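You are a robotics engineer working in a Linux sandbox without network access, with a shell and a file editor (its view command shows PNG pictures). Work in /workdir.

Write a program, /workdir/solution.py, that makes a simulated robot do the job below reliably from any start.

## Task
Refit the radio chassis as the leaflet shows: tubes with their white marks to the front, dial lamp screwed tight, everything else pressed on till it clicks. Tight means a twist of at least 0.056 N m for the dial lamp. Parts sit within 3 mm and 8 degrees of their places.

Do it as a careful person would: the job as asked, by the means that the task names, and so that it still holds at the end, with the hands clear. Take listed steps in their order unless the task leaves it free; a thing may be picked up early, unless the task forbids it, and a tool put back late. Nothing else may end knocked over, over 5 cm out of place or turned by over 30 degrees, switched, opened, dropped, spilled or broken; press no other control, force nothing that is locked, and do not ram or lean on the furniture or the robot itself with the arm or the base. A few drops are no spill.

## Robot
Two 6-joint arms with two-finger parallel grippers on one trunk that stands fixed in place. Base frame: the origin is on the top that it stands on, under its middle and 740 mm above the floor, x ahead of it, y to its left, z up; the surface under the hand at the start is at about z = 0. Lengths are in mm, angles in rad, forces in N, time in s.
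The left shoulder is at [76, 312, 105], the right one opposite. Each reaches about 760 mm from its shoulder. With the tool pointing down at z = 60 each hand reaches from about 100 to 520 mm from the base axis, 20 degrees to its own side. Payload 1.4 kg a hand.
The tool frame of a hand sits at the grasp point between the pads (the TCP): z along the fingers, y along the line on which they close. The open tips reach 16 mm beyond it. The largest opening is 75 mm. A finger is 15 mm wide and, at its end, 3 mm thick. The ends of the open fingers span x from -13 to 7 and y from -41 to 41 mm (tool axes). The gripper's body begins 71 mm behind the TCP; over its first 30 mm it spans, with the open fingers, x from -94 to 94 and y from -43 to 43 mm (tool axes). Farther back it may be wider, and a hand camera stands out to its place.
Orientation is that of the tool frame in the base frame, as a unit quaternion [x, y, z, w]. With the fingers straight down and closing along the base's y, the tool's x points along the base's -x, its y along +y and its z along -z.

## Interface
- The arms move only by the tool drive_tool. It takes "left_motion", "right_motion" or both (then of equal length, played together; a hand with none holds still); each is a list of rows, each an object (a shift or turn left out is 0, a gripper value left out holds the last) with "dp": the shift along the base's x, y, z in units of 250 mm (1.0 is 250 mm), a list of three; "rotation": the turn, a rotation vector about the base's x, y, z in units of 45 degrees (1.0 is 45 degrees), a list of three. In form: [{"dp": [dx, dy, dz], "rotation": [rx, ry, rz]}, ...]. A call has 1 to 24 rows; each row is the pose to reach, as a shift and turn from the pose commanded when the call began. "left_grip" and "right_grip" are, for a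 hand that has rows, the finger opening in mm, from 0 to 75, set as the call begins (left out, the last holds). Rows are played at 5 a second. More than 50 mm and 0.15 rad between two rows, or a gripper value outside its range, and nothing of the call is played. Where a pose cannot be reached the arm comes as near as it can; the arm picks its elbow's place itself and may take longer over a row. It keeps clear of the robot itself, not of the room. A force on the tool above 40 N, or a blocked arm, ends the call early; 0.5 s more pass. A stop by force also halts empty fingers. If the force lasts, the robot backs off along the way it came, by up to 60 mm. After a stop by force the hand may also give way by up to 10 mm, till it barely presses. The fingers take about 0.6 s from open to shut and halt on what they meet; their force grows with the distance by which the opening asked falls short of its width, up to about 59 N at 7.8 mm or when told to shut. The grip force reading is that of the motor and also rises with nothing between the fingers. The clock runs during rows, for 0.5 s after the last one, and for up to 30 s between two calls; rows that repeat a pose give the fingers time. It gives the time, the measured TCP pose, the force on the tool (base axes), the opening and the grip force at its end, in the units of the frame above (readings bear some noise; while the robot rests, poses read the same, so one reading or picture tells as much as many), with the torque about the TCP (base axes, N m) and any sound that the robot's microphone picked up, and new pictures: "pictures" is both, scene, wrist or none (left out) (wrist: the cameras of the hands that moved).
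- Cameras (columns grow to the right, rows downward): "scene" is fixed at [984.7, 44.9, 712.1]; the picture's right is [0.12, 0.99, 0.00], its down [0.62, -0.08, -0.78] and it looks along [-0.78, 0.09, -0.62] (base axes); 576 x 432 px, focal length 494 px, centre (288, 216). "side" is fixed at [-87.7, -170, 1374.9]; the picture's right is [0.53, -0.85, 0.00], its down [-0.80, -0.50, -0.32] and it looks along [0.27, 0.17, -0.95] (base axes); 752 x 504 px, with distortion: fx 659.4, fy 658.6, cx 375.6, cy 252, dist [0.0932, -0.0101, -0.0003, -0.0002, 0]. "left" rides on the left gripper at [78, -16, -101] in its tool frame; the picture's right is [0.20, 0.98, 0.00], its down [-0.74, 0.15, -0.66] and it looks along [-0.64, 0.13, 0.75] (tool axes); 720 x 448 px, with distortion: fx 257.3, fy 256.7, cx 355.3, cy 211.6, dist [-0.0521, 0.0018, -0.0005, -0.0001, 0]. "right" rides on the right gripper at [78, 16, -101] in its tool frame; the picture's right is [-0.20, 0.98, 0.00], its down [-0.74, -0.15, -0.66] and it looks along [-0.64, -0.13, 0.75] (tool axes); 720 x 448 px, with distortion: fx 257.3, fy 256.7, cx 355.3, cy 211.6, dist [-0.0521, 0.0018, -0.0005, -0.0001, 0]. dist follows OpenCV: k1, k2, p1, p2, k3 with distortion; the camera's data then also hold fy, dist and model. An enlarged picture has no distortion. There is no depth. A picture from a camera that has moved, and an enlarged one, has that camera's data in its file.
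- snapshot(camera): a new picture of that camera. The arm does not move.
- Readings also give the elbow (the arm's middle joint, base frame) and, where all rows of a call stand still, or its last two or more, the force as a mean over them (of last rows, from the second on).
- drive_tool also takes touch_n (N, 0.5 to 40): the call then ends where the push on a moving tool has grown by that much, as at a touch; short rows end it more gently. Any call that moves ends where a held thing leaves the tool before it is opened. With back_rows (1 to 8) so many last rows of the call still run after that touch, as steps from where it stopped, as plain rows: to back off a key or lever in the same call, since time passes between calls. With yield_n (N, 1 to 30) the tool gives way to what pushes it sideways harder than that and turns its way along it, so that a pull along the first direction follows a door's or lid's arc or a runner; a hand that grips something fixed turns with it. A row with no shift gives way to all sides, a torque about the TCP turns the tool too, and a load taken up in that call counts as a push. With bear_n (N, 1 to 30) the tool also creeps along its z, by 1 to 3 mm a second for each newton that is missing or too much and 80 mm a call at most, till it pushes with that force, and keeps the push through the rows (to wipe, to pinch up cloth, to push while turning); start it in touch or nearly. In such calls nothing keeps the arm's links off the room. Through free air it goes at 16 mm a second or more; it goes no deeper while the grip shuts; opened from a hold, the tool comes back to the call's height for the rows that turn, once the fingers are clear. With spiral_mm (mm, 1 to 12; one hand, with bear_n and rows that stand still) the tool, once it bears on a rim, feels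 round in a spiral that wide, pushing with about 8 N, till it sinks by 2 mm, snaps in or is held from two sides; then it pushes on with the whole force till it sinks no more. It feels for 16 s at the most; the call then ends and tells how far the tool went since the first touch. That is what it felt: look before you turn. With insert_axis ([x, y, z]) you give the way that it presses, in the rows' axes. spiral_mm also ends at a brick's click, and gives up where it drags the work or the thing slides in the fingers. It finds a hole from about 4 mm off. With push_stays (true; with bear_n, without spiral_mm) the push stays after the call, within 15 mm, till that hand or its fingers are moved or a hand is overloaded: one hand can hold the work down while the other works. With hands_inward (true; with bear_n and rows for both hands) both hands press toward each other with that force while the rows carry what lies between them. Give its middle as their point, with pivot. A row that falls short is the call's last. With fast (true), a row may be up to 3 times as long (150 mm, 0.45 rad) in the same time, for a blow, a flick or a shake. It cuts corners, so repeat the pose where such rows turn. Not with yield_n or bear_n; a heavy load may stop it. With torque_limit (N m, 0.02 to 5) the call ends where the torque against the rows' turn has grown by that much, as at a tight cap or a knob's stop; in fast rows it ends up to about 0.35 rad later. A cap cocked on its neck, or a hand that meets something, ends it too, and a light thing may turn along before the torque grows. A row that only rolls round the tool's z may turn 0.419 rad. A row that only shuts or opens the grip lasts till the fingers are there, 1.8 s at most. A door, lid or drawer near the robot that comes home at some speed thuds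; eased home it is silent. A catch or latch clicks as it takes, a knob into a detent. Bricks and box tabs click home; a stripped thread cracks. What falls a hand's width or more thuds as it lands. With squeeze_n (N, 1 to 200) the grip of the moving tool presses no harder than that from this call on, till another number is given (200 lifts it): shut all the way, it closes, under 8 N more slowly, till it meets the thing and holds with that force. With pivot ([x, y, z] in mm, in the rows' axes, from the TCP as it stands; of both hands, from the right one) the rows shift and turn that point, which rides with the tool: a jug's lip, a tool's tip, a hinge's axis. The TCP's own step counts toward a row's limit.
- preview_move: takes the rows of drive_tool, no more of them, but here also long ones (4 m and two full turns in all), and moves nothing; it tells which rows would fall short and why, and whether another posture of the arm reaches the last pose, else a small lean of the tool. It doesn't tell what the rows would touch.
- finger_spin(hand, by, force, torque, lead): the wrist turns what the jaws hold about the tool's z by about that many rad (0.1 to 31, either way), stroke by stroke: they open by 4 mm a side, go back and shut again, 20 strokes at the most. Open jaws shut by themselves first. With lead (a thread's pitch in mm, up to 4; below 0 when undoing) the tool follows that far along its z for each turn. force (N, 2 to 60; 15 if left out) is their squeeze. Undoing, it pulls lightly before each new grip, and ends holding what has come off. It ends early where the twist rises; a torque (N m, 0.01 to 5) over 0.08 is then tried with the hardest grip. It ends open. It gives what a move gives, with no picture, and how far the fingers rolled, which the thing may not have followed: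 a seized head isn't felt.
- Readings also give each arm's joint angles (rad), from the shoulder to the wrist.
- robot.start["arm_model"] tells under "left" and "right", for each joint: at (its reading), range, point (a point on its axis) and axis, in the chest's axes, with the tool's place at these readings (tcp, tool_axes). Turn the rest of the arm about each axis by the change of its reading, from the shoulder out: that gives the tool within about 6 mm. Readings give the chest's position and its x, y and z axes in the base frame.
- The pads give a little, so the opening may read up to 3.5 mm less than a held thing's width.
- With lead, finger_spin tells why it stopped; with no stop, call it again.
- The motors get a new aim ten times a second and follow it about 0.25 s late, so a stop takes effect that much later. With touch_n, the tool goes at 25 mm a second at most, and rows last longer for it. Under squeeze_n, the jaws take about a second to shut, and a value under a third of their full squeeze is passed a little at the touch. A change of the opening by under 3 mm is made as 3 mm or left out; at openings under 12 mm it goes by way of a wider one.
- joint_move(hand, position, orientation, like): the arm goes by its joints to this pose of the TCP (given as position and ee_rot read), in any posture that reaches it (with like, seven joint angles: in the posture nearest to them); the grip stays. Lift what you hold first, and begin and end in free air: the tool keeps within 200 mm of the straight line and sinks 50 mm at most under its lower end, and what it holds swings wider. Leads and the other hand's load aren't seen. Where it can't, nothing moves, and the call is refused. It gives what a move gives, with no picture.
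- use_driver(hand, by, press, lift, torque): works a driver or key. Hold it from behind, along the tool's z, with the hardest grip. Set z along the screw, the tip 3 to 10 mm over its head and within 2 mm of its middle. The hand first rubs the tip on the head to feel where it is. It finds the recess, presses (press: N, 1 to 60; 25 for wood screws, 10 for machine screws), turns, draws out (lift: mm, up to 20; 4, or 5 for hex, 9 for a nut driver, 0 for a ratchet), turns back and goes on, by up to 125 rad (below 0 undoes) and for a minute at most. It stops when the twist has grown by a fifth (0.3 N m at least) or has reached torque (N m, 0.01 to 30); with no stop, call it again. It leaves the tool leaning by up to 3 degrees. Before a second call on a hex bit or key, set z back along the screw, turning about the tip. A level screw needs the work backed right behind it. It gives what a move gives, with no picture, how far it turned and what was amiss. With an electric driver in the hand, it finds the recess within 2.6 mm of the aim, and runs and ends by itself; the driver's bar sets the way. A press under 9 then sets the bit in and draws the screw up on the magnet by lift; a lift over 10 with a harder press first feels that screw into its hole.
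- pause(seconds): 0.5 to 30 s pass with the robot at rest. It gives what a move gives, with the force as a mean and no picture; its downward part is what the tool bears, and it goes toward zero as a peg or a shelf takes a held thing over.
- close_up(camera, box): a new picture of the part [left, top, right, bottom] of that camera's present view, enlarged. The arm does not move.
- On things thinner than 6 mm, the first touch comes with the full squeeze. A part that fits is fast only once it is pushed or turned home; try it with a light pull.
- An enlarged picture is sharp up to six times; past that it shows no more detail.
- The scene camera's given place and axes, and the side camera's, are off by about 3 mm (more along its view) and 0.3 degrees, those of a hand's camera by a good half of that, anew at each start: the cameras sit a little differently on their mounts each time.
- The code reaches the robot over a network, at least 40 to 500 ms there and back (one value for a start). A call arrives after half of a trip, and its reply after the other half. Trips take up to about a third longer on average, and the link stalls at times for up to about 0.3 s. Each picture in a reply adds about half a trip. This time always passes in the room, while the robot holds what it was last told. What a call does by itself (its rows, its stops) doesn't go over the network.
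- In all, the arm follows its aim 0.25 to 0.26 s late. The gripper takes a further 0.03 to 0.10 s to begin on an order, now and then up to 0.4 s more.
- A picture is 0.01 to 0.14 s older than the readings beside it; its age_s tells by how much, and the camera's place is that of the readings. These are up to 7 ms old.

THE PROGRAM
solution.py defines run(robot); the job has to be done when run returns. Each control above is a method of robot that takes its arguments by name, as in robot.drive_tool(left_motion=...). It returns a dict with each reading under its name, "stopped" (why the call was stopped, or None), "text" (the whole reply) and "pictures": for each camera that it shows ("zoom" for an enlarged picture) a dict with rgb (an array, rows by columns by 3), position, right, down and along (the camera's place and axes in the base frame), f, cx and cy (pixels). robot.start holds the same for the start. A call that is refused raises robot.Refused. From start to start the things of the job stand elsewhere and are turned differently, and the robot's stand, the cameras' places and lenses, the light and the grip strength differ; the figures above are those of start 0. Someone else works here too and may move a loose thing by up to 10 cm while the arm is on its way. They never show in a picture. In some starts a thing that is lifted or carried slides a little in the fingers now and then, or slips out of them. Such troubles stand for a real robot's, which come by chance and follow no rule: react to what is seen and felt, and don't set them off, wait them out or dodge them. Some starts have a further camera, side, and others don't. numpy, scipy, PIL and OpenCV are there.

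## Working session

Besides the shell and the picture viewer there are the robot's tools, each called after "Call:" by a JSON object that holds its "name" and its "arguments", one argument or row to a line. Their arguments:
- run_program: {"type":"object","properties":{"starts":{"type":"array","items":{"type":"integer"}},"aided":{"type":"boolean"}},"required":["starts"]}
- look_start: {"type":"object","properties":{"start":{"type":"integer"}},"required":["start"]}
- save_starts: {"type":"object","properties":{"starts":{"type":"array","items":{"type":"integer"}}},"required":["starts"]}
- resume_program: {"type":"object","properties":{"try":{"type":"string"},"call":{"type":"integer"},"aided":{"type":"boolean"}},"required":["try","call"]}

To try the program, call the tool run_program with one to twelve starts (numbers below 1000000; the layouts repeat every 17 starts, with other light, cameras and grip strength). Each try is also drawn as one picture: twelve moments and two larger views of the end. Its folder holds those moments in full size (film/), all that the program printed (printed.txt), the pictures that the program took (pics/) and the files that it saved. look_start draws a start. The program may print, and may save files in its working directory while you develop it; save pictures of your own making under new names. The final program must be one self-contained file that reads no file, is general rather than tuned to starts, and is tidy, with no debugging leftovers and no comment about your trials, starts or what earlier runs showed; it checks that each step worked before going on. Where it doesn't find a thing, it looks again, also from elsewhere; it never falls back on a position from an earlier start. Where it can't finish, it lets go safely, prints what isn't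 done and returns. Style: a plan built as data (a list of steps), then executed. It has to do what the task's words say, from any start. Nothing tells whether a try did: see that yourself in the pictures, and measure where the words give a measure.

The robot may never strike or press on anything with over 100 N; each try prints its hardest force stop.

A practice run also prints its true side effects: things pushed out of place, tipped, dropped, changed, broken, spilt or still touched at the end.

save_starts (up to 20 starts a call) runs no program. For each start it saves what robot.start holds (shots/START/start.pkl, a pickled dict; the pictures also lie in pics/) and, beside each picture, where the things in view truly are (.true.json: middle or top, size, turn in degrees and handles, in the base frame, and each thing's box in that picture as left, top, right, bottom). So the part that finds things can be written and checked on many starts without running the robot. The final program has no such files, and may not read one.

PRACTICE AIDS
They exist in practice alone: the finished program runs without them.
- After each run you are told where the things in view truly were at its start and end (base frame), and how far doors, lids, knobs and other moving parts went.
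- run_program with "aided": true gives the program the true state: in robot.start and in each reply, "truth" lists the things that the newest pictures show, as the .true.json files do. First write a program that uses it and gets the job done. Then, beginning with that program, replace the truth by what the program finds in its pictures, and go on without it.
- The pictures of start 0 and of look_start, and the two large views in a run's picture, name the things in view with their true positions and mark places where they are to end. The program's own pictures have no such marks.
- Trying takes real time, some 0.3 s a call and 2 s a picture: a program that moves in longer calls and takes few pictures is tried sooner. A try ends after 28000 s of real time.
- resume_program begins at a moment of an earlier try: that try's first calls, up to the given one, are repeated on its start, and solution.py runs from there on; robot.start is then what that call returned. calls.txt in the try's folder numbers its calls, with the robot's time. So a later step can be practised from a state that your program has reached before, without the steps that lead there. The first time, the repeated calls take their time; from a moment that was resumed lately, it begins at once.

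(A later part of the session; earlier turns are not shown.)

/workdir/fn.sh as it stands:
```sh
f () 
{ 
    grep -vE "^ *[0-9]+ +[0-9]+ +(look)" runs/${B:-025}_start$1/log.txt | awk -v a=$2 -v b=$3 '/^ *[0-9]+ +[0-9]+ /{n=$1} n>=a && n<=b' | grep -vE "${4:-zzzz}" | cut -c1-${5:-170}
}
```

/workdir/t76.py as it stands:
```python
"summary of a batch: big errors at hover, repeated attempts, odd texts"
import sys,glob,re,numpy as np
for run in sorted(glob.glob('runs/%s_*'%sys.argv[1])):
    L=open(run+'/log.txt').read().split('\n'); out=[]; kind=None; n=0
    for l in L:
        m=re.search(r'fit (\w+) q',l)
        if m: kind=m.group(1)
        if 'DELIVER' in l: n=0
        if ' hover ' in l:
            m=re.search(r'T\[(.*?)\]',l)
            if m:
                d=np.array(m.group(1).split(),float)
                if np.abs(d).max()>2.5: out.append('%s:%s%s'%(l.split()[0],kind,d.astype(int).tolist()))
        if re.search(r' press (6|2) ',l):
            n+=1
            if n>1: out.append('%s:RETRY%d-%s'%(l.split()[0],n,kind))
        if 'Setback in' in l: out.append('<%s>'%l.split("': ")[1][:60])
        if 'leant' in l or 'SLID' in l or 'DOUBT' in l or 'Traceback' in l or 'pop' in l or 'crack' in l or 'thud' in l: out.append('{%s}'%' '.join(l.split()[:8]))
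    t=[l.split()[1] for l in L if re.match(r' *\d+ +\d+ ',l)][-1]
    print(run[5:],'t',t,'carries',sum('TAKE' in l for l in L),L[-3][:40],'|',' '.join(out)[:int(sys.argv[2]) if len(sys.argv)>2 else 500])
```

Call:
{"name": "run_program", "arguments": {
  "starts": [119,120,121,123,124,126,128,129,130,132,133,135],
  "aided": true
}}

```text
start 119: the program ran to its end; ended at 1742 s after 781 calls; force stops 0; side effects: none; picture: runs/026_start119/film.png
truly, at the start (base frame, mm): radio chassis middle [328.0, 129.0, 57.0], turned -86.0 degrees; large glass tube middle [382.0, 497.0, 67.0], turned -88.0 degrees; small glass tube middle [385.0, 432.0, 53.0], turned -68.0 degrees; small glass tube middle [387.0, 368.0, 53.0], turned -103.0 degrees; black metal tube middle [307.0, 495.0, 44.0], turned -113.0 degrees; black metal tube middle [310.0, 430.0, 44.0], turned -78.0 degrees; silver tube shield middle [202.0, -103.0, 28.0], turned 85.0 degrees; silver tube shield middle [403.0, -254.0, 29.0], turned 79.0 degrees; copper coil cover middle [506.0, 66.0, 18.0], turned 6.0 degrees; copper coil cover middle [357.0, -179.0, 27.0], turned -25.0 degrees; cream knob middle [421.0, -144.0, 19.0], turned -178.0 degrees; cream knob middle [186.0, -289.0, 13.0], turned 97.0 degrees; cream knob middle [235.0, -230.0, 19.0], turned 77.0 degrees; dial lamp middle [266.0, 408.0, 17.0], turned 30.0 degrees; brown felt board middle [321.0, 125.0, 13.0], turned -88.0 degrees; radio leaflet middle [617.0, 8.0, 133.0], turned -93.0 degrees
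truly, at the end (base frame, mm): radio chassis middle [327.0, 130.0, 57.0], turned -86.0 degrees; large glass tube middle [379.0, 206.0, 105.0], turned -86.0 degrees; small glass tube middle [384.0, 146.0, 91.0], turned -85.0 degrees; small glass tube middle [328.0, 5.0, 91.0], turned -86.0 degrees; black metal tube middle [393.0, 37.0, 82.0], turned -86.0 degrees; black metal tube middle [292.0, 268.0, 82.0], turned -86.0 degrees; silver tube shield middle [329.0, 5.0, 94.0], turned 125.0 degrees; silver tube shield middle [384.0, 146.0, 94.0], turned -89.0 degrees; copper coil cover middle [389.0, 91.0, 80.0], turned -24.0 degrees; copper coil cover middle [397.0, -17.0, 80.0], turned 20.0 degrees; cream knob middle [258.0, 120.0, 75.0], turned 141.0 degrees; cream knob middle [263.0, 50.0, 75.0], turned -153.0 degrees; cream knob middle [253.0, 189.0, 75.0], turned 70.0 degrees; dial lamp middle [309.0, 214.0, 75.0], turned 111.0 degrees; brown felt board middle [321.0, 125.0, 13.0], turned -88.0 degrees
0 setbacks | The radio is refitted. | real 3245 cpu 174

start 120: the program ran to its end; ended at 1213 s after 708 calls; force stops 1, the hardest at 40 N; side effects: none; picture: runs/026_start120/film.png
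truly, at the start (base frame, mm): radio chassis middle [359.0, 127.0, 57.0], turned -89.0 degrees; large glass tube middle [418.0, 498.0, 67.0], turned -89.0 degrees; small glass tube middle [419.0, 433.0, 53.0], turned -69.0 degrees; small glass tube middle [420.0, 368.0, 53.0], turned -104.0 degrees; black metal tube middle [343.0, 497.0, 44.0], turned -114.0 degrees; black metal tube middle [344.0, 432.0, 44.0], turned -79.0 degrees; silver tube shield middle [474.0, -249.0, 28.0], turned 48.0 degrees; silver tube shield middle [350.0, -279.0, 29.0], turned 51.0 degrees; copper coil cover middle [229.0, 16.0, 27.0], turned -76.0 degrees; copper coil cover middle [339.0, -117.0, 27.0], turned 103.0 degrees; cream knob middle [432.0, -181.0, 19.0], turned 109.0 degrees; cream knob middle [263.0, -214.0, 19.0], turned 42.0 degrees; cream knob middle [122.0, -188.0, 10.0], turned 159.0 degrees; dial lamp middle [269.0, 406.0, 33.0], turned -89.0 degrees; brown felt board middle [347.0, 127.0, 13.0], turned -89.0 degrees; radio leaflet middle [608.0, 92.0, 133.0], turned -88.0 degrees
truly, at the end (base frame, mm): radio chassis middle [359.0, 128.0, 57.0], turned -89.0 degrees; large glass tube middle [415.0, 200.0, 105.0], turned -89.0 degrees; small glass tube middle [416.0, 140.0, 91.0], turned -89.0 degrees; small glass tube middle [352.0, 2.0, 91.0], turned -90.0 degrees; black metal tube middle [418.0, 30.0, 82.0], turned -89.0 degrees; black metal tube middle [333.0, 267.0, 82.0], turned -89.0 degrees; silver tube shield middle [417.0, 140.0, 94.0], turned 136.0 degrees; silver tube shield middle [352.0, 3.0, 94.0], turned -179.0 degrees; copper coil cover middle [419.0, -24.0, 80.0], turned -61.0 degrees; copper coil cover middle [417.0, 84.0, 80.0], turned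 121.0 degrees; cream knob middle [289.0, 122.0, 75.0], turned -143.0 degrees; cream knob middle [288.0, 192.0, 75.0], turned 27.0 degrees; cream knob middle [290.0, 52.0, 75.0], turned -171.0 degrees; dial lamp middle [346.0, 213.0, 75.0], turned -89.0 degrees; brown felt board middle [347.0, 127.0, 13.0], turned -89.0 degrees
0 setbacks | The radio is refitted. | real 2589 cpu 155

start 121: the program ran to its end; ended at 1441 s after 756 calls; force stops 1, the hardest at 40 N; side effects: none; picture: runs/026_start121/film.png
truly, at the start (base frame, mm): radio chassis middle [367.0, 138.0, 57.0], turned -91.0 degrees; large glass tube middle [439.0, 506.0, 67.0], turned -91.0 degrees; small glass tube middle [437.0, 441.0, 53.0], turned -71.0 degrees; small glass tube middle [436.0, 376.0, 53.0], turned -106.0 degrees; black metal tube middle [364.0, 508.0, 44.0], turned -116.0 degrees; black metal tube middle [362.0, 443.0, 44.0], turned -81.0 degrees; silver tube shield middle [375.0, -220.0, 29.0], turned 108.0 degrees; silver tube shield middle [450.0, -273.0, 28.0], turned 150.0 degrees; copper coil cover middle [425.0, -94.0, 27.0], turned 126.0 degrees; copper coil cover middle [225.0, -81.0, 27.0], turned 69.0 degrees; cream knob middle [273.0, -274.0, 19.0], turned 101.0 degrees; cream knob middle [170.0, -181.0, 10.0], turned 56.0 degrees; cream knob middle [237.0, -208.0, 19.0], turned 177.0 degrees; dial lamp middle [287.0, 420.0, 33.0], turned -91.0 degrees; brown felt board middle [355.0, 138.0, 13.0], turned -91.0 degrees; radio leaflet middle [618.0, 159.0, 133.0], turned -93.0 degrees
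truly, at the end (base frame, mm): radio chassis middle [367.0, 138.0, 57.0], turned -91.0 degrees; large glass tube middle [426.0, 209.0, 105.0], turned -92.0 degrees; small glass tube middle [424.0, 149.0, 91.0], turned -92.0 degrees; small glass tube middle [355.0, 13.0, 91.0], turned -92.0 degrees; black metal tube middle [422.0, 39.0, 82.0], turned -92.0 degrees; black metal tube middle [346.0, 279.0, 82.0], turned -92.0 degrees; silver tube shield middle [355.0, 14.0, 94.0], turned 55.0 degrees; silver tube shield middle [425.0, 149.0, 94.0], turned 149.0 degrees; copper coil cover middle [421.0, -15.0, 80.0], turned 1.0 degrees; copper coil cover middle [423.0, 93.0, 80.0], turned -152.0 degrees; cream knob middle [296.0, 135.0, 75.0], turned -171.0 degrees; cream knob middle [298.0, 205.0, 75.0], turned 12.0 degrees; cream knob middle [295.0, 65.0, 75.0], turned -105.0 degrees; dial lamp middle [357.0, 224.0, 75.0], turned 119.0 degrees; brown felt board middle [355.0, 138.0, 13.0], turned -91.0 degrees
1 setbacks | The radio is refitted. | real 2758 cpu 154

start 123: the program ran to its end; ended at 1350 s after 769 calls; force stops 0; side effects: none; picture: runs/026_start123/film.png
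truly, at the start (base frame, mm): radio chassis middle [302.0, 131.0, 57.0], turned -90.0 degrees; large glass tube middle [365.0, 500.0, 67.0], turned -90.0 degrees; small glass tube middle [365.0, 435.0, 53.0], turned -70.0 degrees; small glass tube middle [365.0, 370.0, 53.0], turned -105.0 degrees; black metal tube middle [290.0, 500.0, 44.0], turned -115.0 degrees; black metal tube middle [290.0, 435.0, 44.0], turned -80.0 degrees; silver tube shield middle [428.0, -83.0, 27.0], turned 50.0 degrees; silver tube shield middle [346.0, -270.0, 29.0], turned -16.0 degrees; copper coil cover middle [421.0, -224.0, 27.0], turned 135.0 degrees; copper coil cover middle [358.0, -95.0, 27.0], turned 39.0 degrees; cream knob middle [190.0, -120.0, 19.0], turned 160.0 degrees; cream knob middle [186.0, -253.0, 19.0], turned 86.0 degrees; cream knob middle [78.0, -150.0, 10.0], turned 4.0 degrees; dial lamp middle [215.0, 410.0, 33.0], turned -90.0 degrees; brown felt board middle [290.0, 130.0, 13.0], turned -90.0 degrees
truly, at the end (base frame, mm): radio chassis middle [302.0, 131.0, 57.0], turned -90.0 degrees; large glass tube middle [359.0, 203.0, 105.0], turned -90.0 degrees; small glass tube middle [360.0, 143.0, 91.0], turned -90.0 degrees; small glass tube middle [293.0, 5.0, 91.0], turned -90.0 degrees; black metal tube middle [360.0, 33.0, 82.0], turned -90.0 degrees; black metal tube middle [277.0, 270.0, 82.0], turned -90.0 degrees; silver tube shield middle [294.0, 6.0, 94.0], turned -124.0 degrees; silver tube shield middle [360.0, 143.0, 94.0], turned -150.0 degrees; copper coil cover middle [360.0, 87.0, 80.0], turned 48.0 degrees; copper coil cover middle [360.0, -21.0, 80.0], turned 126.0 degrees; cream knob middle [231.0, 195.0, 75.0], turned 113.0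 degrees; cream knob middle [232.0, 125.0, 75.0], turned 180.0 degrees; cream knob middle [232.0, 55.0, 75.0], turned -26.0 degrees; dial lamp middle [289.0, 216.0, 75.0], turned 120.0 degrees; brown felt board middle [290.0, 130.0, 13.0], turned -90.0 degrees
3 setbacks | The radio is refitted. | real 2649 cpu 161

start 124: the program ran to its end; ended at 1389 s after 662 calls; force stops 1, the hardest at 40 N; side effects: none; picture: runs/026_start124/film.png
truly, at the start (base frame, mm): radio chassis middle [354.0, 40.0, 57.0], turned -93.0 degrees; large glass tube middle [436.0, 407.0, 67.0], turned -93.0 degrees; small glass tube middle [433.0, 342.0, 53.0], turned -73.0 degrees; small glass tube middle [429.0, 277.0, 53.0], turned -108.0 degrees; black metal tube middle [361.0, 410.0, 44.0], turned -118.0 degrees; black metal tube middle [358.0, 346.0, 44.0], turned -83.0 degrees; silver tube shield middle [443.0, -264.0, 29.0], turned -167.0 degrees; silver tube shield middle [438.0, -348.0, 28.0], turned -115.0 degrees; copper coil cover middle [331.0, -340.0, 27.0], turned -164.0 degrees; copper coil cover middle [336.0, -208.0, 27.0], turned 143.0 degrees; cream knob middle [231.0, -178.0, 19.0], turned -126.0 degrees; cream knob middle [217.0, -257.0, 19.0], turned -159.0 degrees; cream knob middle [205.0, -380.0, 17.0], turned 153.0 degrees; dial lamp middle [282.0, 324.0, 33.0], turned -93.0 degrees; brown felt board middle [342.0, 41.0, 13.0], turned -93.0 degrees; radio leaflet middle [621.0, 7.0, 133.0], turned -92.0 degrees
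truly, at the end (base frame, mm): radio chassis middle [354.0, 40.0, 57.0], turned -93.0 degrees; large glass tube middle [415.0, 109.0, 105.0], turned -93.0 degrees; small glass tube middle [412.0, 50.0, 91.0], turned -93.0 degrees; small glass tube middle [339.0, -84.0, 92.0], turned -93.0 degrees; black metal tube middle [337.0, 181.0, 82.0], turned -93.0 degrees; black metal tube middle [406.0, -61.0, 82.0], turned -93.0 degrees; silver tube shield middle [413.0, 49.0, 94.0], turned -99.0 degrees; silver tube shield middle [340.0, -84.0, 94.0], turned -18.0 degrees; copper coil cover middle [404.0, -114.0, 80.0], turned -92.0 degrees; copper coil cover middle [410.0, -7.0, 80.0], turned 149.0 degrees; cream knob middle [284.0, 39.0, 75.0], turned -24.0 degrees; cream knob middle [288.0, 109.0, 75.0], turned 168.0 degrees; cream knob middle [280.0, -31.0, 75.0], turned -106.0 degrees; dial lamp middle [347.0, 126.0, 75.0], turned 43.0 degrees
0 setbacks | The radio is refitted. | real 2668 cpu 106

start 126: the program ran to its end; ended at 1247 s after 714 calls; force stops 0; side effects: none; picture: runs/026_start126/film.png
truly, at the start (base frame, mm): radio chassis middle [355.0, 34.0, 57.0], turned -91.0 degrees; large glass tube middle [424.0, 402.0, 67.0], turned -91.0 degrees; small glass tube middle [423.0, 337.0, 53.0], turned -71.0 degrees; small glass tube middle [422.0, 272.0, 53.0], turned -106.0 degrees; black metal tube middle [349.0, 404.0, 44.0], turned -116.0 degrees; black metal tube middle [348.0, 339.0, 44.0], turned -81.0 degrees; silver tube shield middle [386.0, -379.0, 28.0], turned 2.0 degrees; silver tube shield middle [453.0, -299.0, 29.0], turned 50.0 degrees; copper coil cover middle [345.0, -209.0, 27.0], turned 113.0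 degrees; copper coil cover middle [203.0, -396.0, 24.0], turned -138.0 degrees; cream knob middle [349.0, -307.0, 19.0], turned 101.0 degrees; cream knob middle [199.0, -263.0, 16.0], turned -11.0 degrees; cream knob middle [261.0, -330.0, 19.0], turned -91.0 degrees; dial lamp middle [273.0, 315.0, 33.0], turned -91.0 degrees; brown felt board middle [343.0, 34.0, 13.0], turned -91.0 degrees; radio leaflet middle [620.0, -21.0, 133.0], turned -91.0 degrees
truly, at the end (base frame, mm): radio chassis middle [355.0, 34.0, 57.0], turned -91.0 degrees; large glass tube middle [415.0, 105.0, 105.0], turned -91.0 degrees; small glass tube middle [412.0, 45.0, 91.0], turned -91.0 degrees; small glass tube middle [344.0, -91.0, 91.0], turned -91.0 degrees; black metal tube middle [333.0, 174.0, 82.0], turned -91.0 degrees; black metal tube middle [410.0, -65.0, 82.0], turned -91.0 degrees; silver tube shield middle [345.0, -91.0, 94.0], turned -31.0 degrees; silver tube shield middle [413.0, 45.0, 94.0], turned -128.0 degrees; copper coil cover middle [412.0, -11.0, 80.0], turned -74.0 degrees; copper coil cover middle [410.0, -119.0, 80.0], turned 167.0 degrees; cream knob middle [286.0, 100.0, 75.0], turned 114.0 degrees; cream knob middle [284.0, -40.0, 75.0], turned 167.0 degrees; cream knob middle [285.0, 30.0, 75.0], turned -137.0 degrees; dial lamp middle [344.0, 119.0, 75.0], turned 104.0 degrees
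1 setbacks | The radio is refitted. | real 2532 cpu 161

start 128: the program ran to its end; ended at 1169 s after 697 calls; force stops 0; side effects: none; picture: runs/026_start128/film.png
truly, at the start (base frame, mm): radio chassis middle [350.0, 102.0, 57.0], turned -90.0 degrees; large glass tube middle [411.0, 473.0, 67.0], turned -90.0 degrees; small glass tube middle [411.0, 408.0, 53.0], turned -70.0 degrees; small glass tube middle [412.0, 343.0, 53.0], turned -105.0 degrees; black metal tube middle [336.0, 472.0, 44.0], turned -115.0 degrees; black metal tube middle [336.0, 407.0, 44.0], turned -80.0 degrees; silver tube shield middle [211.0, 64.0, 29.0], turned -96.0 degrees; silver tube shield middle [457.0, -126.0, 29.0], turned 175.0 degrees; copper coil cover middle [403.0, -150.0, 27.0], turned 3.0 degrees; copper coil cover middle [418.0, -297.0, 27.0], turned 25.0 degrees; cream knob middle [286.0, -213.0, 19.0], turned 30.0 degrees; cream knob middle [254.0, -313.0, 19.0], turned 77.0 degrees; cream knob middle [202.0, -229.0, 17.0], turned 39.0 degrees; dial lamp middle [262.0, 382.0, 33.0], turned -90.0 degrees; brown felt board middle [338.0, 102.0, 13.0], turned -90.0 degrees
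truly, at the end (base frame, mm): radio chassis middle [350.0, 103.0, 57.0], turned -90.0 degrees; large glass tube middle [407.0, 175.0, 105.0], turned -90.0 degrees; small glass tube middle [407.0, 115.0, 91.0], turned -90.0 degrees; small glass tube middle [342.0, -22.0, 91.0], turned -90.0 degrees; black metal tube middle [408.0, 5.0, 82.0], turned -90.0 degrees; black metal tube middle [325.0, 243.0, 82.0], turned -90.0 degrees; silver tube shield middle [408.0, 115.0, 94.0], turned 58.0 degrees; silver tube shield middle [343.0, -22.0, 94.0], turned -55.0 degrees; copper coil cover middle [409.0, -49.0, 80.0], turned -88.0 degrees; copper coil cover middle [408.0, 59.0, 80.0], turned -29.0 degrees; cream knob middle [280.0, 97.0, 75.0], turned 75.0 degrees; cream knob middle [280.0, 167.0, 75.0], turned -163.0 degrees; cream knob middle [280.0, 27.0, 75.0], turned 125.0 degrees; dial lamp middle [338.0, 188.0, 75.0], turned 150.0 degrees; brown felt board middle [338.0, 102.0, 13.0], turned -90.0 degrees
0 setbacks | The radio is refitted. | real 2394 cpu 133

start 129: the program ran to its end; ended at 1265 s after 737 calls; force stops 0; side effects: none; picture: runs/026_start129/film.png
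truly, at the start (base frame, mm): radio chassis middle [357.0, 149.0, 57.0], turned -90.0 degrees; large glass tube middle [421.0, 519.0, 67.0], turned -90.0 degrees; small glass tube middle [421.0, 454.0, 53.0], turned -70.0 degrees; small glass tube middle [421.0, 389.0, 53.0], turned -105.0 degrees; black metal tube middle [346.0, 519.0, 44.0], turned -115.0 degrees; black metal tube middle [346.0, 454.0, 44.0], turned -80.0 degrees; silver tube shield middle [473.0, -249.0, 28.0], turned -108.0 degrees; silver tube shield middle [278.0, -96.0, 29.0], turned -56.0 degrees; copper coil cover middle [214.0, -66.0, 27.0], turned -107.0 degrees; copper coil cover middle [368.0, -220.0, 27.0], turned 119.0 degrees; cream knob middle [203.0, 209.0, 15.0], turned 124.0 degrees; cream knob middle [135.0, -209.0, 10.0], turned 26.0 degrees; cream knob middle [243.0, -215.0, 19.0], turned -19.0 degrees; dial lamp middle [302.0, 436.0, 17.0], turned -158.0 degrees; brown felt board middle [345.0, 149.0, 13.0], turned -90.0 degrees; radio leaflet middle [611.0, 93.0, 133.0], turned -89.0 degrees
truly, at the end (base frame, mm): radio chassis middle [357.0, 149.0, 57.0], turned -90.0 degrees; large glass tube middle [415.0, 221.0, 105.0], turned -90.0 degrees; small glass tube middle [415.0, 161.0, 91.0], turned -90.0 degrees; small glass tube middle [348.0, 25.0, 91.0], turned -90.0 degrees; black metal tube middle [415.0, 51.0, 82.0], turned -90.0 degrees; black metal tube middle [333.0, 289.0, 82.0], turned -90.0 degrees; silver tube shield middle [349.0, 24.0, 94.0], turned -135.0 degrees; silver tube shield middle [415.0, 161.0, 94.0], turned -176.0 degrees; copper coil cover middle [415.0, 105.0, 80.0], turned 32.0 degrees; copper coil cover middle [415.0, -3.0, 80.0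], turned 24.0 degrees; cream knob middle [287.0, 214.0, 75.0], turned -52.0 degrees; cream knob middle [287.0, 74.0, 75.0], turned 28.0 degrees; cream knob middle [287.0, 144.0, 75.0], turned -88.0 degrees; dial lamp middle [345.0, 234.0, 75.0], turned 165.0 degrees; brown felt board middle [345.0, 149.0, 13.0], turned -90.0 degrees
0 setbacks | The radio is refitted. | real 2502 cpu 123

start 130: the program ran to its end; ended at 1542 s after 835 calls; force stops 0; side effects: none; picture: runs/026_start130/film.png
truly, at the start (base frame, mm): radio chassis middle [361.0, 100.0, 57.0], turned -90.0 degrees; large glass tube middle [421.0, 471.0, 67.0], turned -90.0 degrees; small glass tube middle [421.0, 406.0, 53.0], turned -70.0 degrees; small glass tube middle [422.0, 341.0, 53.0], turned -105.0 degrees; black metal tube middle [346.0, 470.0, 44.0], turned -115.0 degrees; black metal tube middle [346.0, 405.0, 44.0], turned -80.0 degrees; silver tube shield middle [475.0, -137.0, 28.0], turned 77.0 degrees; silver tube shield middle [265.0, -126.0, 29.0], turned 145.0 degrees; copper coil cover middle [428.0, -263.0, 27.0], turned 102.0 degrees; copper coil cover middle [221.0, 37.0, 27.0], turned 64.0 degrees; cream knob middle [351.0, -133.0, 19.0], turned -139.0 degrees; cream knob middle [149.0, -241.0, 10.0], turned -8.0 degrees; cream knob middle [118.0, -180.0, 10.0], turned 61.0 degrees; dial lamp middle [302.0, 360.0, 17.0], turned -142.0 degrees; brown felt board middle [349.0, 100.0, 13.0], turned -90.0 degrees; radio leaflet middle [613.0, 152.0, 133.0], turned -87.0 degrees
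truly, at the end (base frame, mm): radio chassis middle [361.0, 101.0, 57.0], turned -90.0 degrees; large glass tube middle [418.0, 173.0, 105.0], turned -90.0 degrees; small glass tube middle [418.0, 113.0, 91.0], turned -89.0 degrees; small glass tube middle [354.0, -25.0, 91.0], turned -90.0 degrees; black metal tube middle [419.0, 3.0, 82.0], turned -90.0 degrees; black metal tube middle [335.0, 240.0, 82.0], turned -90.0 degrees; silver tube shield middle [354.0, -25.0, 94.0], turned -130.0 degrees; silver tube shield middle [419.0, 113.0, 94.0], turned -178.0 degrees; copper coil cover middle [420.0, -51.0, 80.0], turned -7.0 degrees; copper coil cover middle [419.0, 57.0, 80.0], turned 5.0 degrees; cream knob middle [291.0, 95.0, 75.0], turned -138.0 degrees; cream knob middle [292.0, 25.0, 75.0], turned 173.0 degrees; cream knob middle [290.0, 165.0, 75.0], turned 77.0 degrees; dial lamp middle [348.0, 185.0, 75.0], turned 165.0 degrees
0 setbacks | The radio is refitted. | real 2995 cpu 158

start 132: the program ran to its end; ended at 1483 s after 680 calls; force stops 0; side effects: none; picture: runs/026_start132/film.png
truly, at the start (base frame, mm): radio chassis middle [352.0, 30.0, 57.0], turned -90.0 degrees; large glass tube middle [415.0, 400.0, 67.0], turned -90.0 degrees; small glass tube middle [415.0, 335.0, 53.0], turned -70.0 degrees; small glass tube middle [415.0, 270.0, 53.0], turned -105.0 degrees; black metal tube middle [340.0, 400.0, 44.0], turned -115.0 degrees; black metal tube middle [340.0, 335.0, 44.0], turned -80.0 degrees; silver tube shield middle [477.0, -192.0, 27.0], turned 52.0 degrees; silver tube shield middle [252.0, -400.0, 27.0], turned -139.0 degrees; copper coil cover middle [482.0, -262.0, 24.0], turned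 -28.0 degrees; copper coil cover middle [440.0, -367.0, 27.0], turned -2.0 degrees; cream knob middle [337.0, -213.0, 19.0], turned -174.0 degrees; cream knob middle [148.0, -248.0, 10.0], turned 149.0 degrees; cream knob middle [199.0, -336.0, 15.0], turned -128.0 degrees; dial lamp middle [265.0, 310.0, 33.0], turned -90.0 degrees; brown felt board middle [340.0, 30.0, 13.0], turned -90.0 degrees; radio leaflet middle [625.0, 20.0, 133.0], turned -89.0 degrees
truly, at the end (base frame, mm): radio chassis middle [352.0, 30.0, 57.0], turned -90.0 degrees; large glass tube middle [410.0, 102.0, 105.0], turned -90.0 degrees; small glass tube middle [409.0, 42.0, 91.0], turned -90.0 degrees; small glass tube middle [343.0, -95.0, 91.0], turned -90.0 degrees; black metal tube middle [328.0, 170.0, 82.0], turned -90.0 degrees; black metal tube middle [409.0, -68.0, 82.0], turned -90.0 degrees; silver tube shield middle [410.0, 42.0, 94.0], turned -118.0 degrees; silver tube shield middle [344.0, -95.0, 94.0], turned -145.0 degrees; copper coil cover middle [410.0, -122.0, 80.0], turned -92.0 degrees; copper coil cover middle [410.0, -14.0, 80.0], turned -59.0 degrees; cream knob middle [282.0, 95.0, 75.0], turned -130.0 degrees; cream knob middle [282.0, 25.0, 75.0], turned 102.0 degrees; cream knob middle [282.0, -45.0, 75.0], turned -40.0 degrees; dial lamp middle [340.0, 115.0, 75.0], turned 162.0 degrees
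0 setbacks | The radio is refitted. | real 2867 cpu 142

start 133: the program ran to its end; ended at 1415 s after 732 calls; force stops 0; side effects: none; picture: runs/026_start133/film.png
truly, at the start (base frame, mm): radio chassis middle [352.0, 180.0, 57.0], turned -90.0 degrees; large glass tube middle [415.0, 550.0, 67.0], turned -90.0 degrees; small glass tube middle [415.0, 485.0, 53.0], turned -70.0 degrees; small glass tube middle [415.0, 420.0, 53.0], turned -105.0 degrees; black metal tube middle [340.0, 550.0, 44.0], turned -115.0 degrees; black metal tube middle [340.0, 485.0, 44.0], turned -80.0 degrees; silver tube shield middle [375.0, -251.0, 27.0], turned -40.0 degrees; silver tube shield middle [300.0, -137.0, 29.0], turned 150.0 degrees; copper coil cover middle [398.0, -132.0, 27.0], turned 134.0 degrees; copper coil cover middle [455.0, -192.0, 27.0], turned 59.0 degrees; cream knob middle [211.0, 150.0, 19.0], turned -11.0 degrees; cream knob middle [131.0, -120.0, 10.0], turned 154.0 degrees; cream knob middle [265.0, -185.0, 19.0], turned -90.0 degrees; dial lamp middle [265.0, 460.0, 33.0], turned -90.0 degrees; brown felt board middle [340.0, 180.0, 13.0], turned -90.0 degrees; radio leaflet middle [611.0, 233.0, 133.0], turned -90.0 degrees
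truly, at the end (base frame, mm): radio chassis middle [352.0, 180.0, 57.0], turned -90.0 degrees; large glass tube middle [409.0, 252.0, 105.0], turned -90.0 degrees; small glass tube middle [409.0, 192.0, 91.0], turned -90.0 degrees; small glass tube middle [344.0, 55.0, 91.0], turned -90.0 degrees; black metal tube middle [410.0, 82.0, 82.0], turned -90.0 degrees; black metal tube middle [327.0, 320.0, 82.0], turned -90.0 degrees; silver tube shield middle [344.0, 55.0, 94.0], turned 166.0 degrees; silver tube shield middle [410.0, 192.0, 94.0], turned 148.0 degrees; copper coil cover middle [410.0, 28.0, 80.0], turned -116.0 degrees; copper coil cover middle [410.0, 136.0, 80.0], turned 77.0 degrees; cream knob middle [282.0, 245.0, 75.0], turned -143.0 degrees; cream knob middle [282.0, 175.0, 75.0], turned 62.0 degrees; cream knob middle [282.0, 105.0, 75.0], turned -162.0 degrees; dial lamp middle [340.0, 265.0, 75.0], turned 150.0 degrees; brown felt board middle [340.0, 180.0, 13.0], turned -90.0 degrees
1 setbacks | The radio is refitted. | real 2719 cpu 134

start 135: the program ran to its end; ended at 1189 s after 685 calls; force stops 0; side effects: none; picture: runs/026_start135/film.png
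truly, at the start (base frame, mm): radio chassis middle [369.0, 42.0, 57.0], turned -90.0 degrees; large glass tube middle [431.0, 412.0, 67.0], turned -90.0 degrees; small glass tube middle [431.0, 347.0, 53.0], turned -70.0 degrees; small glass tube middle [431.0, 282.0, 53.0], turned -105.0 degrees; black metal tube middle [356.0, 412.0, 44.0], turned -115.0 degrees; black metal tube middle [356.0, 347.0, 44.0], turned -80.0 degrees; silver tube shield middle [422.0, -210.0, 29.0], turned 30.0 degrees; silver tube shield middle [452.0, -348.0, 29.0], turned 16.0 degrees; copper coil cover middle [344.0, -210.0, 27.0], turned -26.0 degrees; copper coil cover middle [260.0, -199.0, 27.0], turned 84.0 degrees; cream knob middle [384.0, -357.0, 19.0], turned 69.0 degrees; cream knob middle [148.0, -280.0, 10.0], turned -6.0 degrees; cream knob middle [203.0, -373.0, 10.0], turned 32.0 degrees; dial lamp middle [281.0, 322.0, 33.0], turned -90.0 degrees; brown felt board middle [357.0, 42.0, 13.0], turned -90.0 degrees; radio leaflet middle [612.0, -31.0, 133.0], turned -88.0 degrees
truly, at the end (base frame, mm): radio chassis middle [369.0, 42.0, 57.0], turned -90.0 degrees; large glass tube middle [427.0, 114.0, 105.0], turned -90.0 degrees; small glass tube middle [427.0, 54.0, 91.0], turned -90.0 degrees; small glass tube middle [360.0, -83.0, 91.0], turned -90.0 degrees; black metal tube middle [345.0, 182.0, 82.0], turned -90.0 degrees; black metal tube middle [427.0, -56.0, 82.0], turned -90.0 degrees; silver tube shield middle [361.0, -83.0, 94.0], turned 164.0 degrees; silver tube shield middle [427.0, 54.0, 94.0], turned -180.0 degrees; copper coil cover middle [427.0, -110.0, 80.0], turned -76.0 degrees; copper coil cover middle [427.0, -2.0, 80.0], turned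 32.0 degrees; cream knob middle [299.0, 37.0, 75.0], turned 84.0 degrees; cream knob middle [299.0, -33.0, 75.0], turned 173.0 degrees; cream knob middle [299.0, 107.0, 75.0], turned -146.0 degrees; dial lamp middle [357.0, 127.0, 75.0], turned -90.0 degrees
1 setbacks | The radio is refitted. | real 2451 cpu 146
```

```bash
cd /workdir; python3 t76.py 026 700; grep -l UNEXPECTED runs/026*/log.txt; for s in 119 120 124 135 130; do echo == $s; awk '/TIGHTEN/{p=1} /FIT black/{p=0} p' runs/026_start$s/log.txt | grep -E "stroke|grip 0" | awk '/grip 0/{g=$NF; next} {$1="";print g,$0}' | tail -9| cut -c1-140; done
```

```text
026_start119 t 1735 carries 20 The radio is refitted. | 307:RETRY2-black 772:knob[1, 1, 3]
026_start120 t 1206 carries 18 The radio is refitted. | 
026_start121 t 1433 carries 20 The radio is refitted. | <the knob is not where it was.>
026_start123 t 1345 carries 21 The radio is refitted. | <the coil cover is not where it was.> <the coil cover is not where it was.> <there is no free path.>
026_start124 t 1383 carries 16 The radio is refitted. | 370:cover[4, -1, -1] 466:shield[3, 1, 0]
026_start126 t 1238 carries 19 The radio is refitted. | <the coil cover is not where it was.>
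026_start128 t 1162 carries 17 The radio is refitted. | 
026_start129 t 1259 carries 18 The radio is refitted. | {135 275 DOUBT real 565 cpu 60}
026_start130 t 1531 carries 22 The radio is refitted. | 632:shield[0, -2, -7]
026_start132 t 1477 carries 16 The radio is refitted. | 73:cover[3, -1, -1] 480:shield[4, 0, 1]
026_start133 t 1409 carries 19 The radio is refitted. | <the dial lamp is not where it was.>
026_start135 t 1180 carries 18 The radio is refitted. | <stopped in row 6 (right hand): the held thing left the tool;>
== 119
== 120
== 124
== 135
== 130
```

```bash
cd /workdir; for s in 119 120 124 135 130 132; do echo == $s; grep -E "stroke|grip 0 -> 1" runs/026_start$s/log.txt | awk '/grip 0/{g=$NF; next} {print g,$0}' | tail -8| cut -c1-140; done; export B=026; . ./fn.sh; grep -n -B8 -A8 "held thing left the tool; the" runs/026_start135/log.txt | grep -v look | cut -c1-170
```

```text
== 119
12  149  367     stroke 0.06 0.04 0.08 0.05 0.04 0.03 T[-0. -3.  3.] z79 tilt 0 yaw 259.0
12  165  404     stroke 0.03 0.03 0.01 0.03 0.02 0.00 T[-0. -2.  2.] z78 tilt 0 yaw 79.0
12  178  436     stroke 0.06 0.03 0.05 0.08 0.05 0.04 T[ 0. -1.  1.] z77 tilt 0 yaw 260.0
12  191  468     stroke 0.07 0.01 0.02 0.08 0.05 0.00 T[ 0. -0.  0.] z76 tilt 0 yaw 80.0
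12  202  498     stroke 0.03 0.03 0.04 0.04 0.04 0.04 T[ 0. -0. -1.] z75 tilt 0 yaw 261.0
12  215  531     stroke 0.05 0.14 0.10 0.13 0.10 0.11 T[ 0.  0. -1.] z75 tilt 0 yaw 201.0
28  220  541     stroke 0.18 T[ 0.  0. -1.] z75 tilt 0 yaw 201.0
28  225  552     stroke 0.22 T[ 0.  0. -1.] z75 tilt 0 yaw 201.0
== 120
12   97  203     stroke 0.05 0.04 0.03 0.05 0.03 0.04 T[ 0. -0. -0.] z78 tilt 0 yaw 3.0
12  110  229     stroke 0.02 0.02 0.01 0.05 0.04 0.04 T[ 0. -1. -0.] z77 tilt 0 yaw 182.0
12  125  257     stroke 0.02 0.00 0.05 0.05 0.06 0.02 T[ 0. -1. -1.] z76 tilt 0 yaw 3.0
12  138  284     stroke 0.04 0.06 0.02 0.05 0.02 0.01 T[ 0. -1.  0.] z76 tilt 0 yaw 183.0
12  151  311     stroke 0.03 0.03 0.03 0.04 0.08 0.12 T[ 0. -1. -1.] z75 tilt 0 yaw 4.0
12  164  338     stroke 0.08 0.14 0.10 0.09 0.12 0.11 T[ 0. -1. -1.] z75 tilt 0 yaw 1.0
28  173  349     stroke 0.21 T[ 0. -1. -1.] z75 tilt 0 yaw 1.0
28  180  358     stroke 0.20 T[ 0. -1. -1.] z75 tilt 0 yaw 1.0
== 124
12  110  274     stroke 0.05 0.05 0.05 0.06 0.06 0.02 T[-2. -0.  1.] z79 tilt 0 yaw 194.0
12  123  306     stroke 0.02 0.07 0.04 0.03 0.04 0.05 T[-1.  0.  0.] z78 tilt 0 yaw 14.0
12  138  340     stroke 0.05 0.04 0.06 0.02 0.04 0.07 T[-1.  0.  0.] z77 tilt 0 yaw 194.0
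12  151  372     stroke 0.06 0.05 0.02 0.07 0.07 0.01 T[-1.  0. -0.] z76 tilt 0 yaw 14.0
12  162  402     stroke 0.02 0.00 0.06 0.05 0.08 0.08 T[-1.  0. -1.] z75 tilt 0 yaw 194.0
12  169  420     stroke 0.06 0.14 0.18 T[-1.  0. -1.] z75 tilt 0 yaw 133.0
28  174  430     stroke 0.22 T[-1.  0. -1.] z75 tilt 0 yaw 133.0
28  179  441     stroke 0.21 T[-1.  0. -1.] z75 tilt 0 yaw 133.0
== 135
12   91  200     stroke 0.05 0.06 0.05 0.08 0.01 0.06 T[-0. -0. -0.] z78 tilt 0 yaw 2.0
12  104  226     stroke 0.06 0.06 0.04 0.02 0.04 0.07 T[-0. -0. -1.] z77 tilt 0 yaw 184.0
12  115  251     stroke 0.05 0.04 0.03 0.04 0.06 0.05 T[-0. -0. -1.] z76 tilt 0 yaw 6.0
12  128  277     stroke 0.05 0.02 0.01 0.05 0.07 0.03 T[-0.  0.  0.] z76 tilt 0 yaw 188.0
12  141  303     stroke 0.05 0.03 0.05 0.04 0.07 0.08 T[-0.  0. -1.] z75 tilt 0 yaw 13.0
12  146  312     stroke 0.21 T[-0.  0. -1.] z75 tilt 0 yaw 0.0
28  151  320     stroke 0.39 T[-0.  0. -1.] z75 tilt 0 yaw 0.0
28  156  328     stroke 0.38 T[-0.  0. -1.] z75 tilt 0 yaw 0.0
== 130
12  189  389     stroke 0.04 0.06 0.03 0.03 0.04 0.06 T[-0. -0. -0.] z78 tilt 0 yaw 259.0
12  202  418     stroke 0.02 0.05 0.02 0.02 0.04 0.01 T[-0. -0. -1.] z77 tilt 0 yaw 81.0
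12  215  446     stroke 0.03 0.08 0.05 0.06 0.03 0.02 T[-0. -0. -1.] z76 tilt 0 yaw 261.0
12  230  476     stroke 0.01 0.03 0.03 0.06 0.02 0.05 T[-0. -1. -0.] z76 tilt 0 yaw 84.0
12  243  504     stroke 0.10 0.06 0.06 0.01 0.02 0.10 T[-0.  0. -1.] z75 tilt 0 yaw 266.0
12  253  519     stroke 0.17 T[-0. -1. -1.] z75 tilt 0 yaw 255.0
28  260  529     stroke 0.40 T[-0. -1. -1.] z75 tilt 0 yaw 255.0
28  269  541     stroke 0.39 T[-0. -1. -1.] z75 tilt 0 yaw 255.0
== 132
200  145  396     stroke 0.00 -0.01 0.02 0.05 0.00 0.03 T[-1. -0. -0.] z80 tilt 0 yaw 251.0
12  158  427     stroke 0.03 0.03 0.02 0.04 0.02 0.02 T[-1. -0. -0.] z79 tilt 0 yaw 74.0
12  171  458     stroke 0.05 0.05 0.02 0.04 0.02 0.05 T[-1. -0. -0.] z78 tilt 0 yaw 256.0
12  184  490     stroke 0.03 0.09 0.03 0.08 0.05 0.04 T[-1. -0. -1.] z77 tilt 0 yaw 76.0
28  199  523     stroke 0.05 0.00 0.06 0.06 0.01 0.03 T[-1. -0. -1.] z76 tilt 0 yaw 256.0
28  215  559     stroke 0.06 0.01 0.05 0.02 0.02 0.10 T[-1. -0. -0.] z76 tilt 0 yaw 76.0
28  228  590     stroke 0.05 0.00 0.08 0.07 0.05 0.16 T[-1. -0. -1.] z75 tilt 0 yaw 257.0
28  235  602     stroke 0.26 T[-1. -0. -1.] z75 tilt 0 yaw 252.0
277- 313  563       fit cover q0.70 n107 [0.3 0.2 0.1] [-0.  -0.  -0.2] T[-0. -1. -0.] z27 tilt 90 yaw 174.0
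279- 315  565       fit cover q0.58 n96 [-0.5 -1.2  0. ] [-0.  -0.2  0.2] T[0. 0. 0.] z27 tilt 90 yaw 174.0
281- 317  566       fit cover q0.59 n91 [-0.2  0.   0. ] [-0.  -0.2 -0. ] T[0. 0. 0.] z27 tilt 90 yaw 174.0
282- 318  568     grip 0 -> 34.6 200
284- 319  568       fit cover q0.64 n59 [0.  0.4 0. ] [-0.  -0.1 -0.9] T[0. 1. 1.] z28 tilt 91 yaw 175.0
285: 320  570    [drive_tool] stopped in row 6 (right hand): the held thing left the tool; the commanded pose is now the measured one
286:Setback in 'press on coil cover 1 of 2': stopped in row 6 (right hand): the held thing left the tool; the commanded pose is now the measured one.
287- 321  571 RECOVER real 1205 cpu 68
288- 323  573     grip 14 -> 14.1 
289- 324  574   MISSING cover 1 0s
291- 326  579   MISSING cover 1 1s
293- 328  583   found cover@[ 270. -207.   27.] lean 93 T[-0.  0.  0.] z27 tilt 90 yaw -9.0 1s
294- 328  583   plan cover@[ 343. -210.   27.] lean 89  right h42 pitch  100 -> rest [ 182. -169.   18.] lean 90 cost 12.6  q [ 20.  10.  24. -42.  -9. -41.] | [ 61. -12.
```

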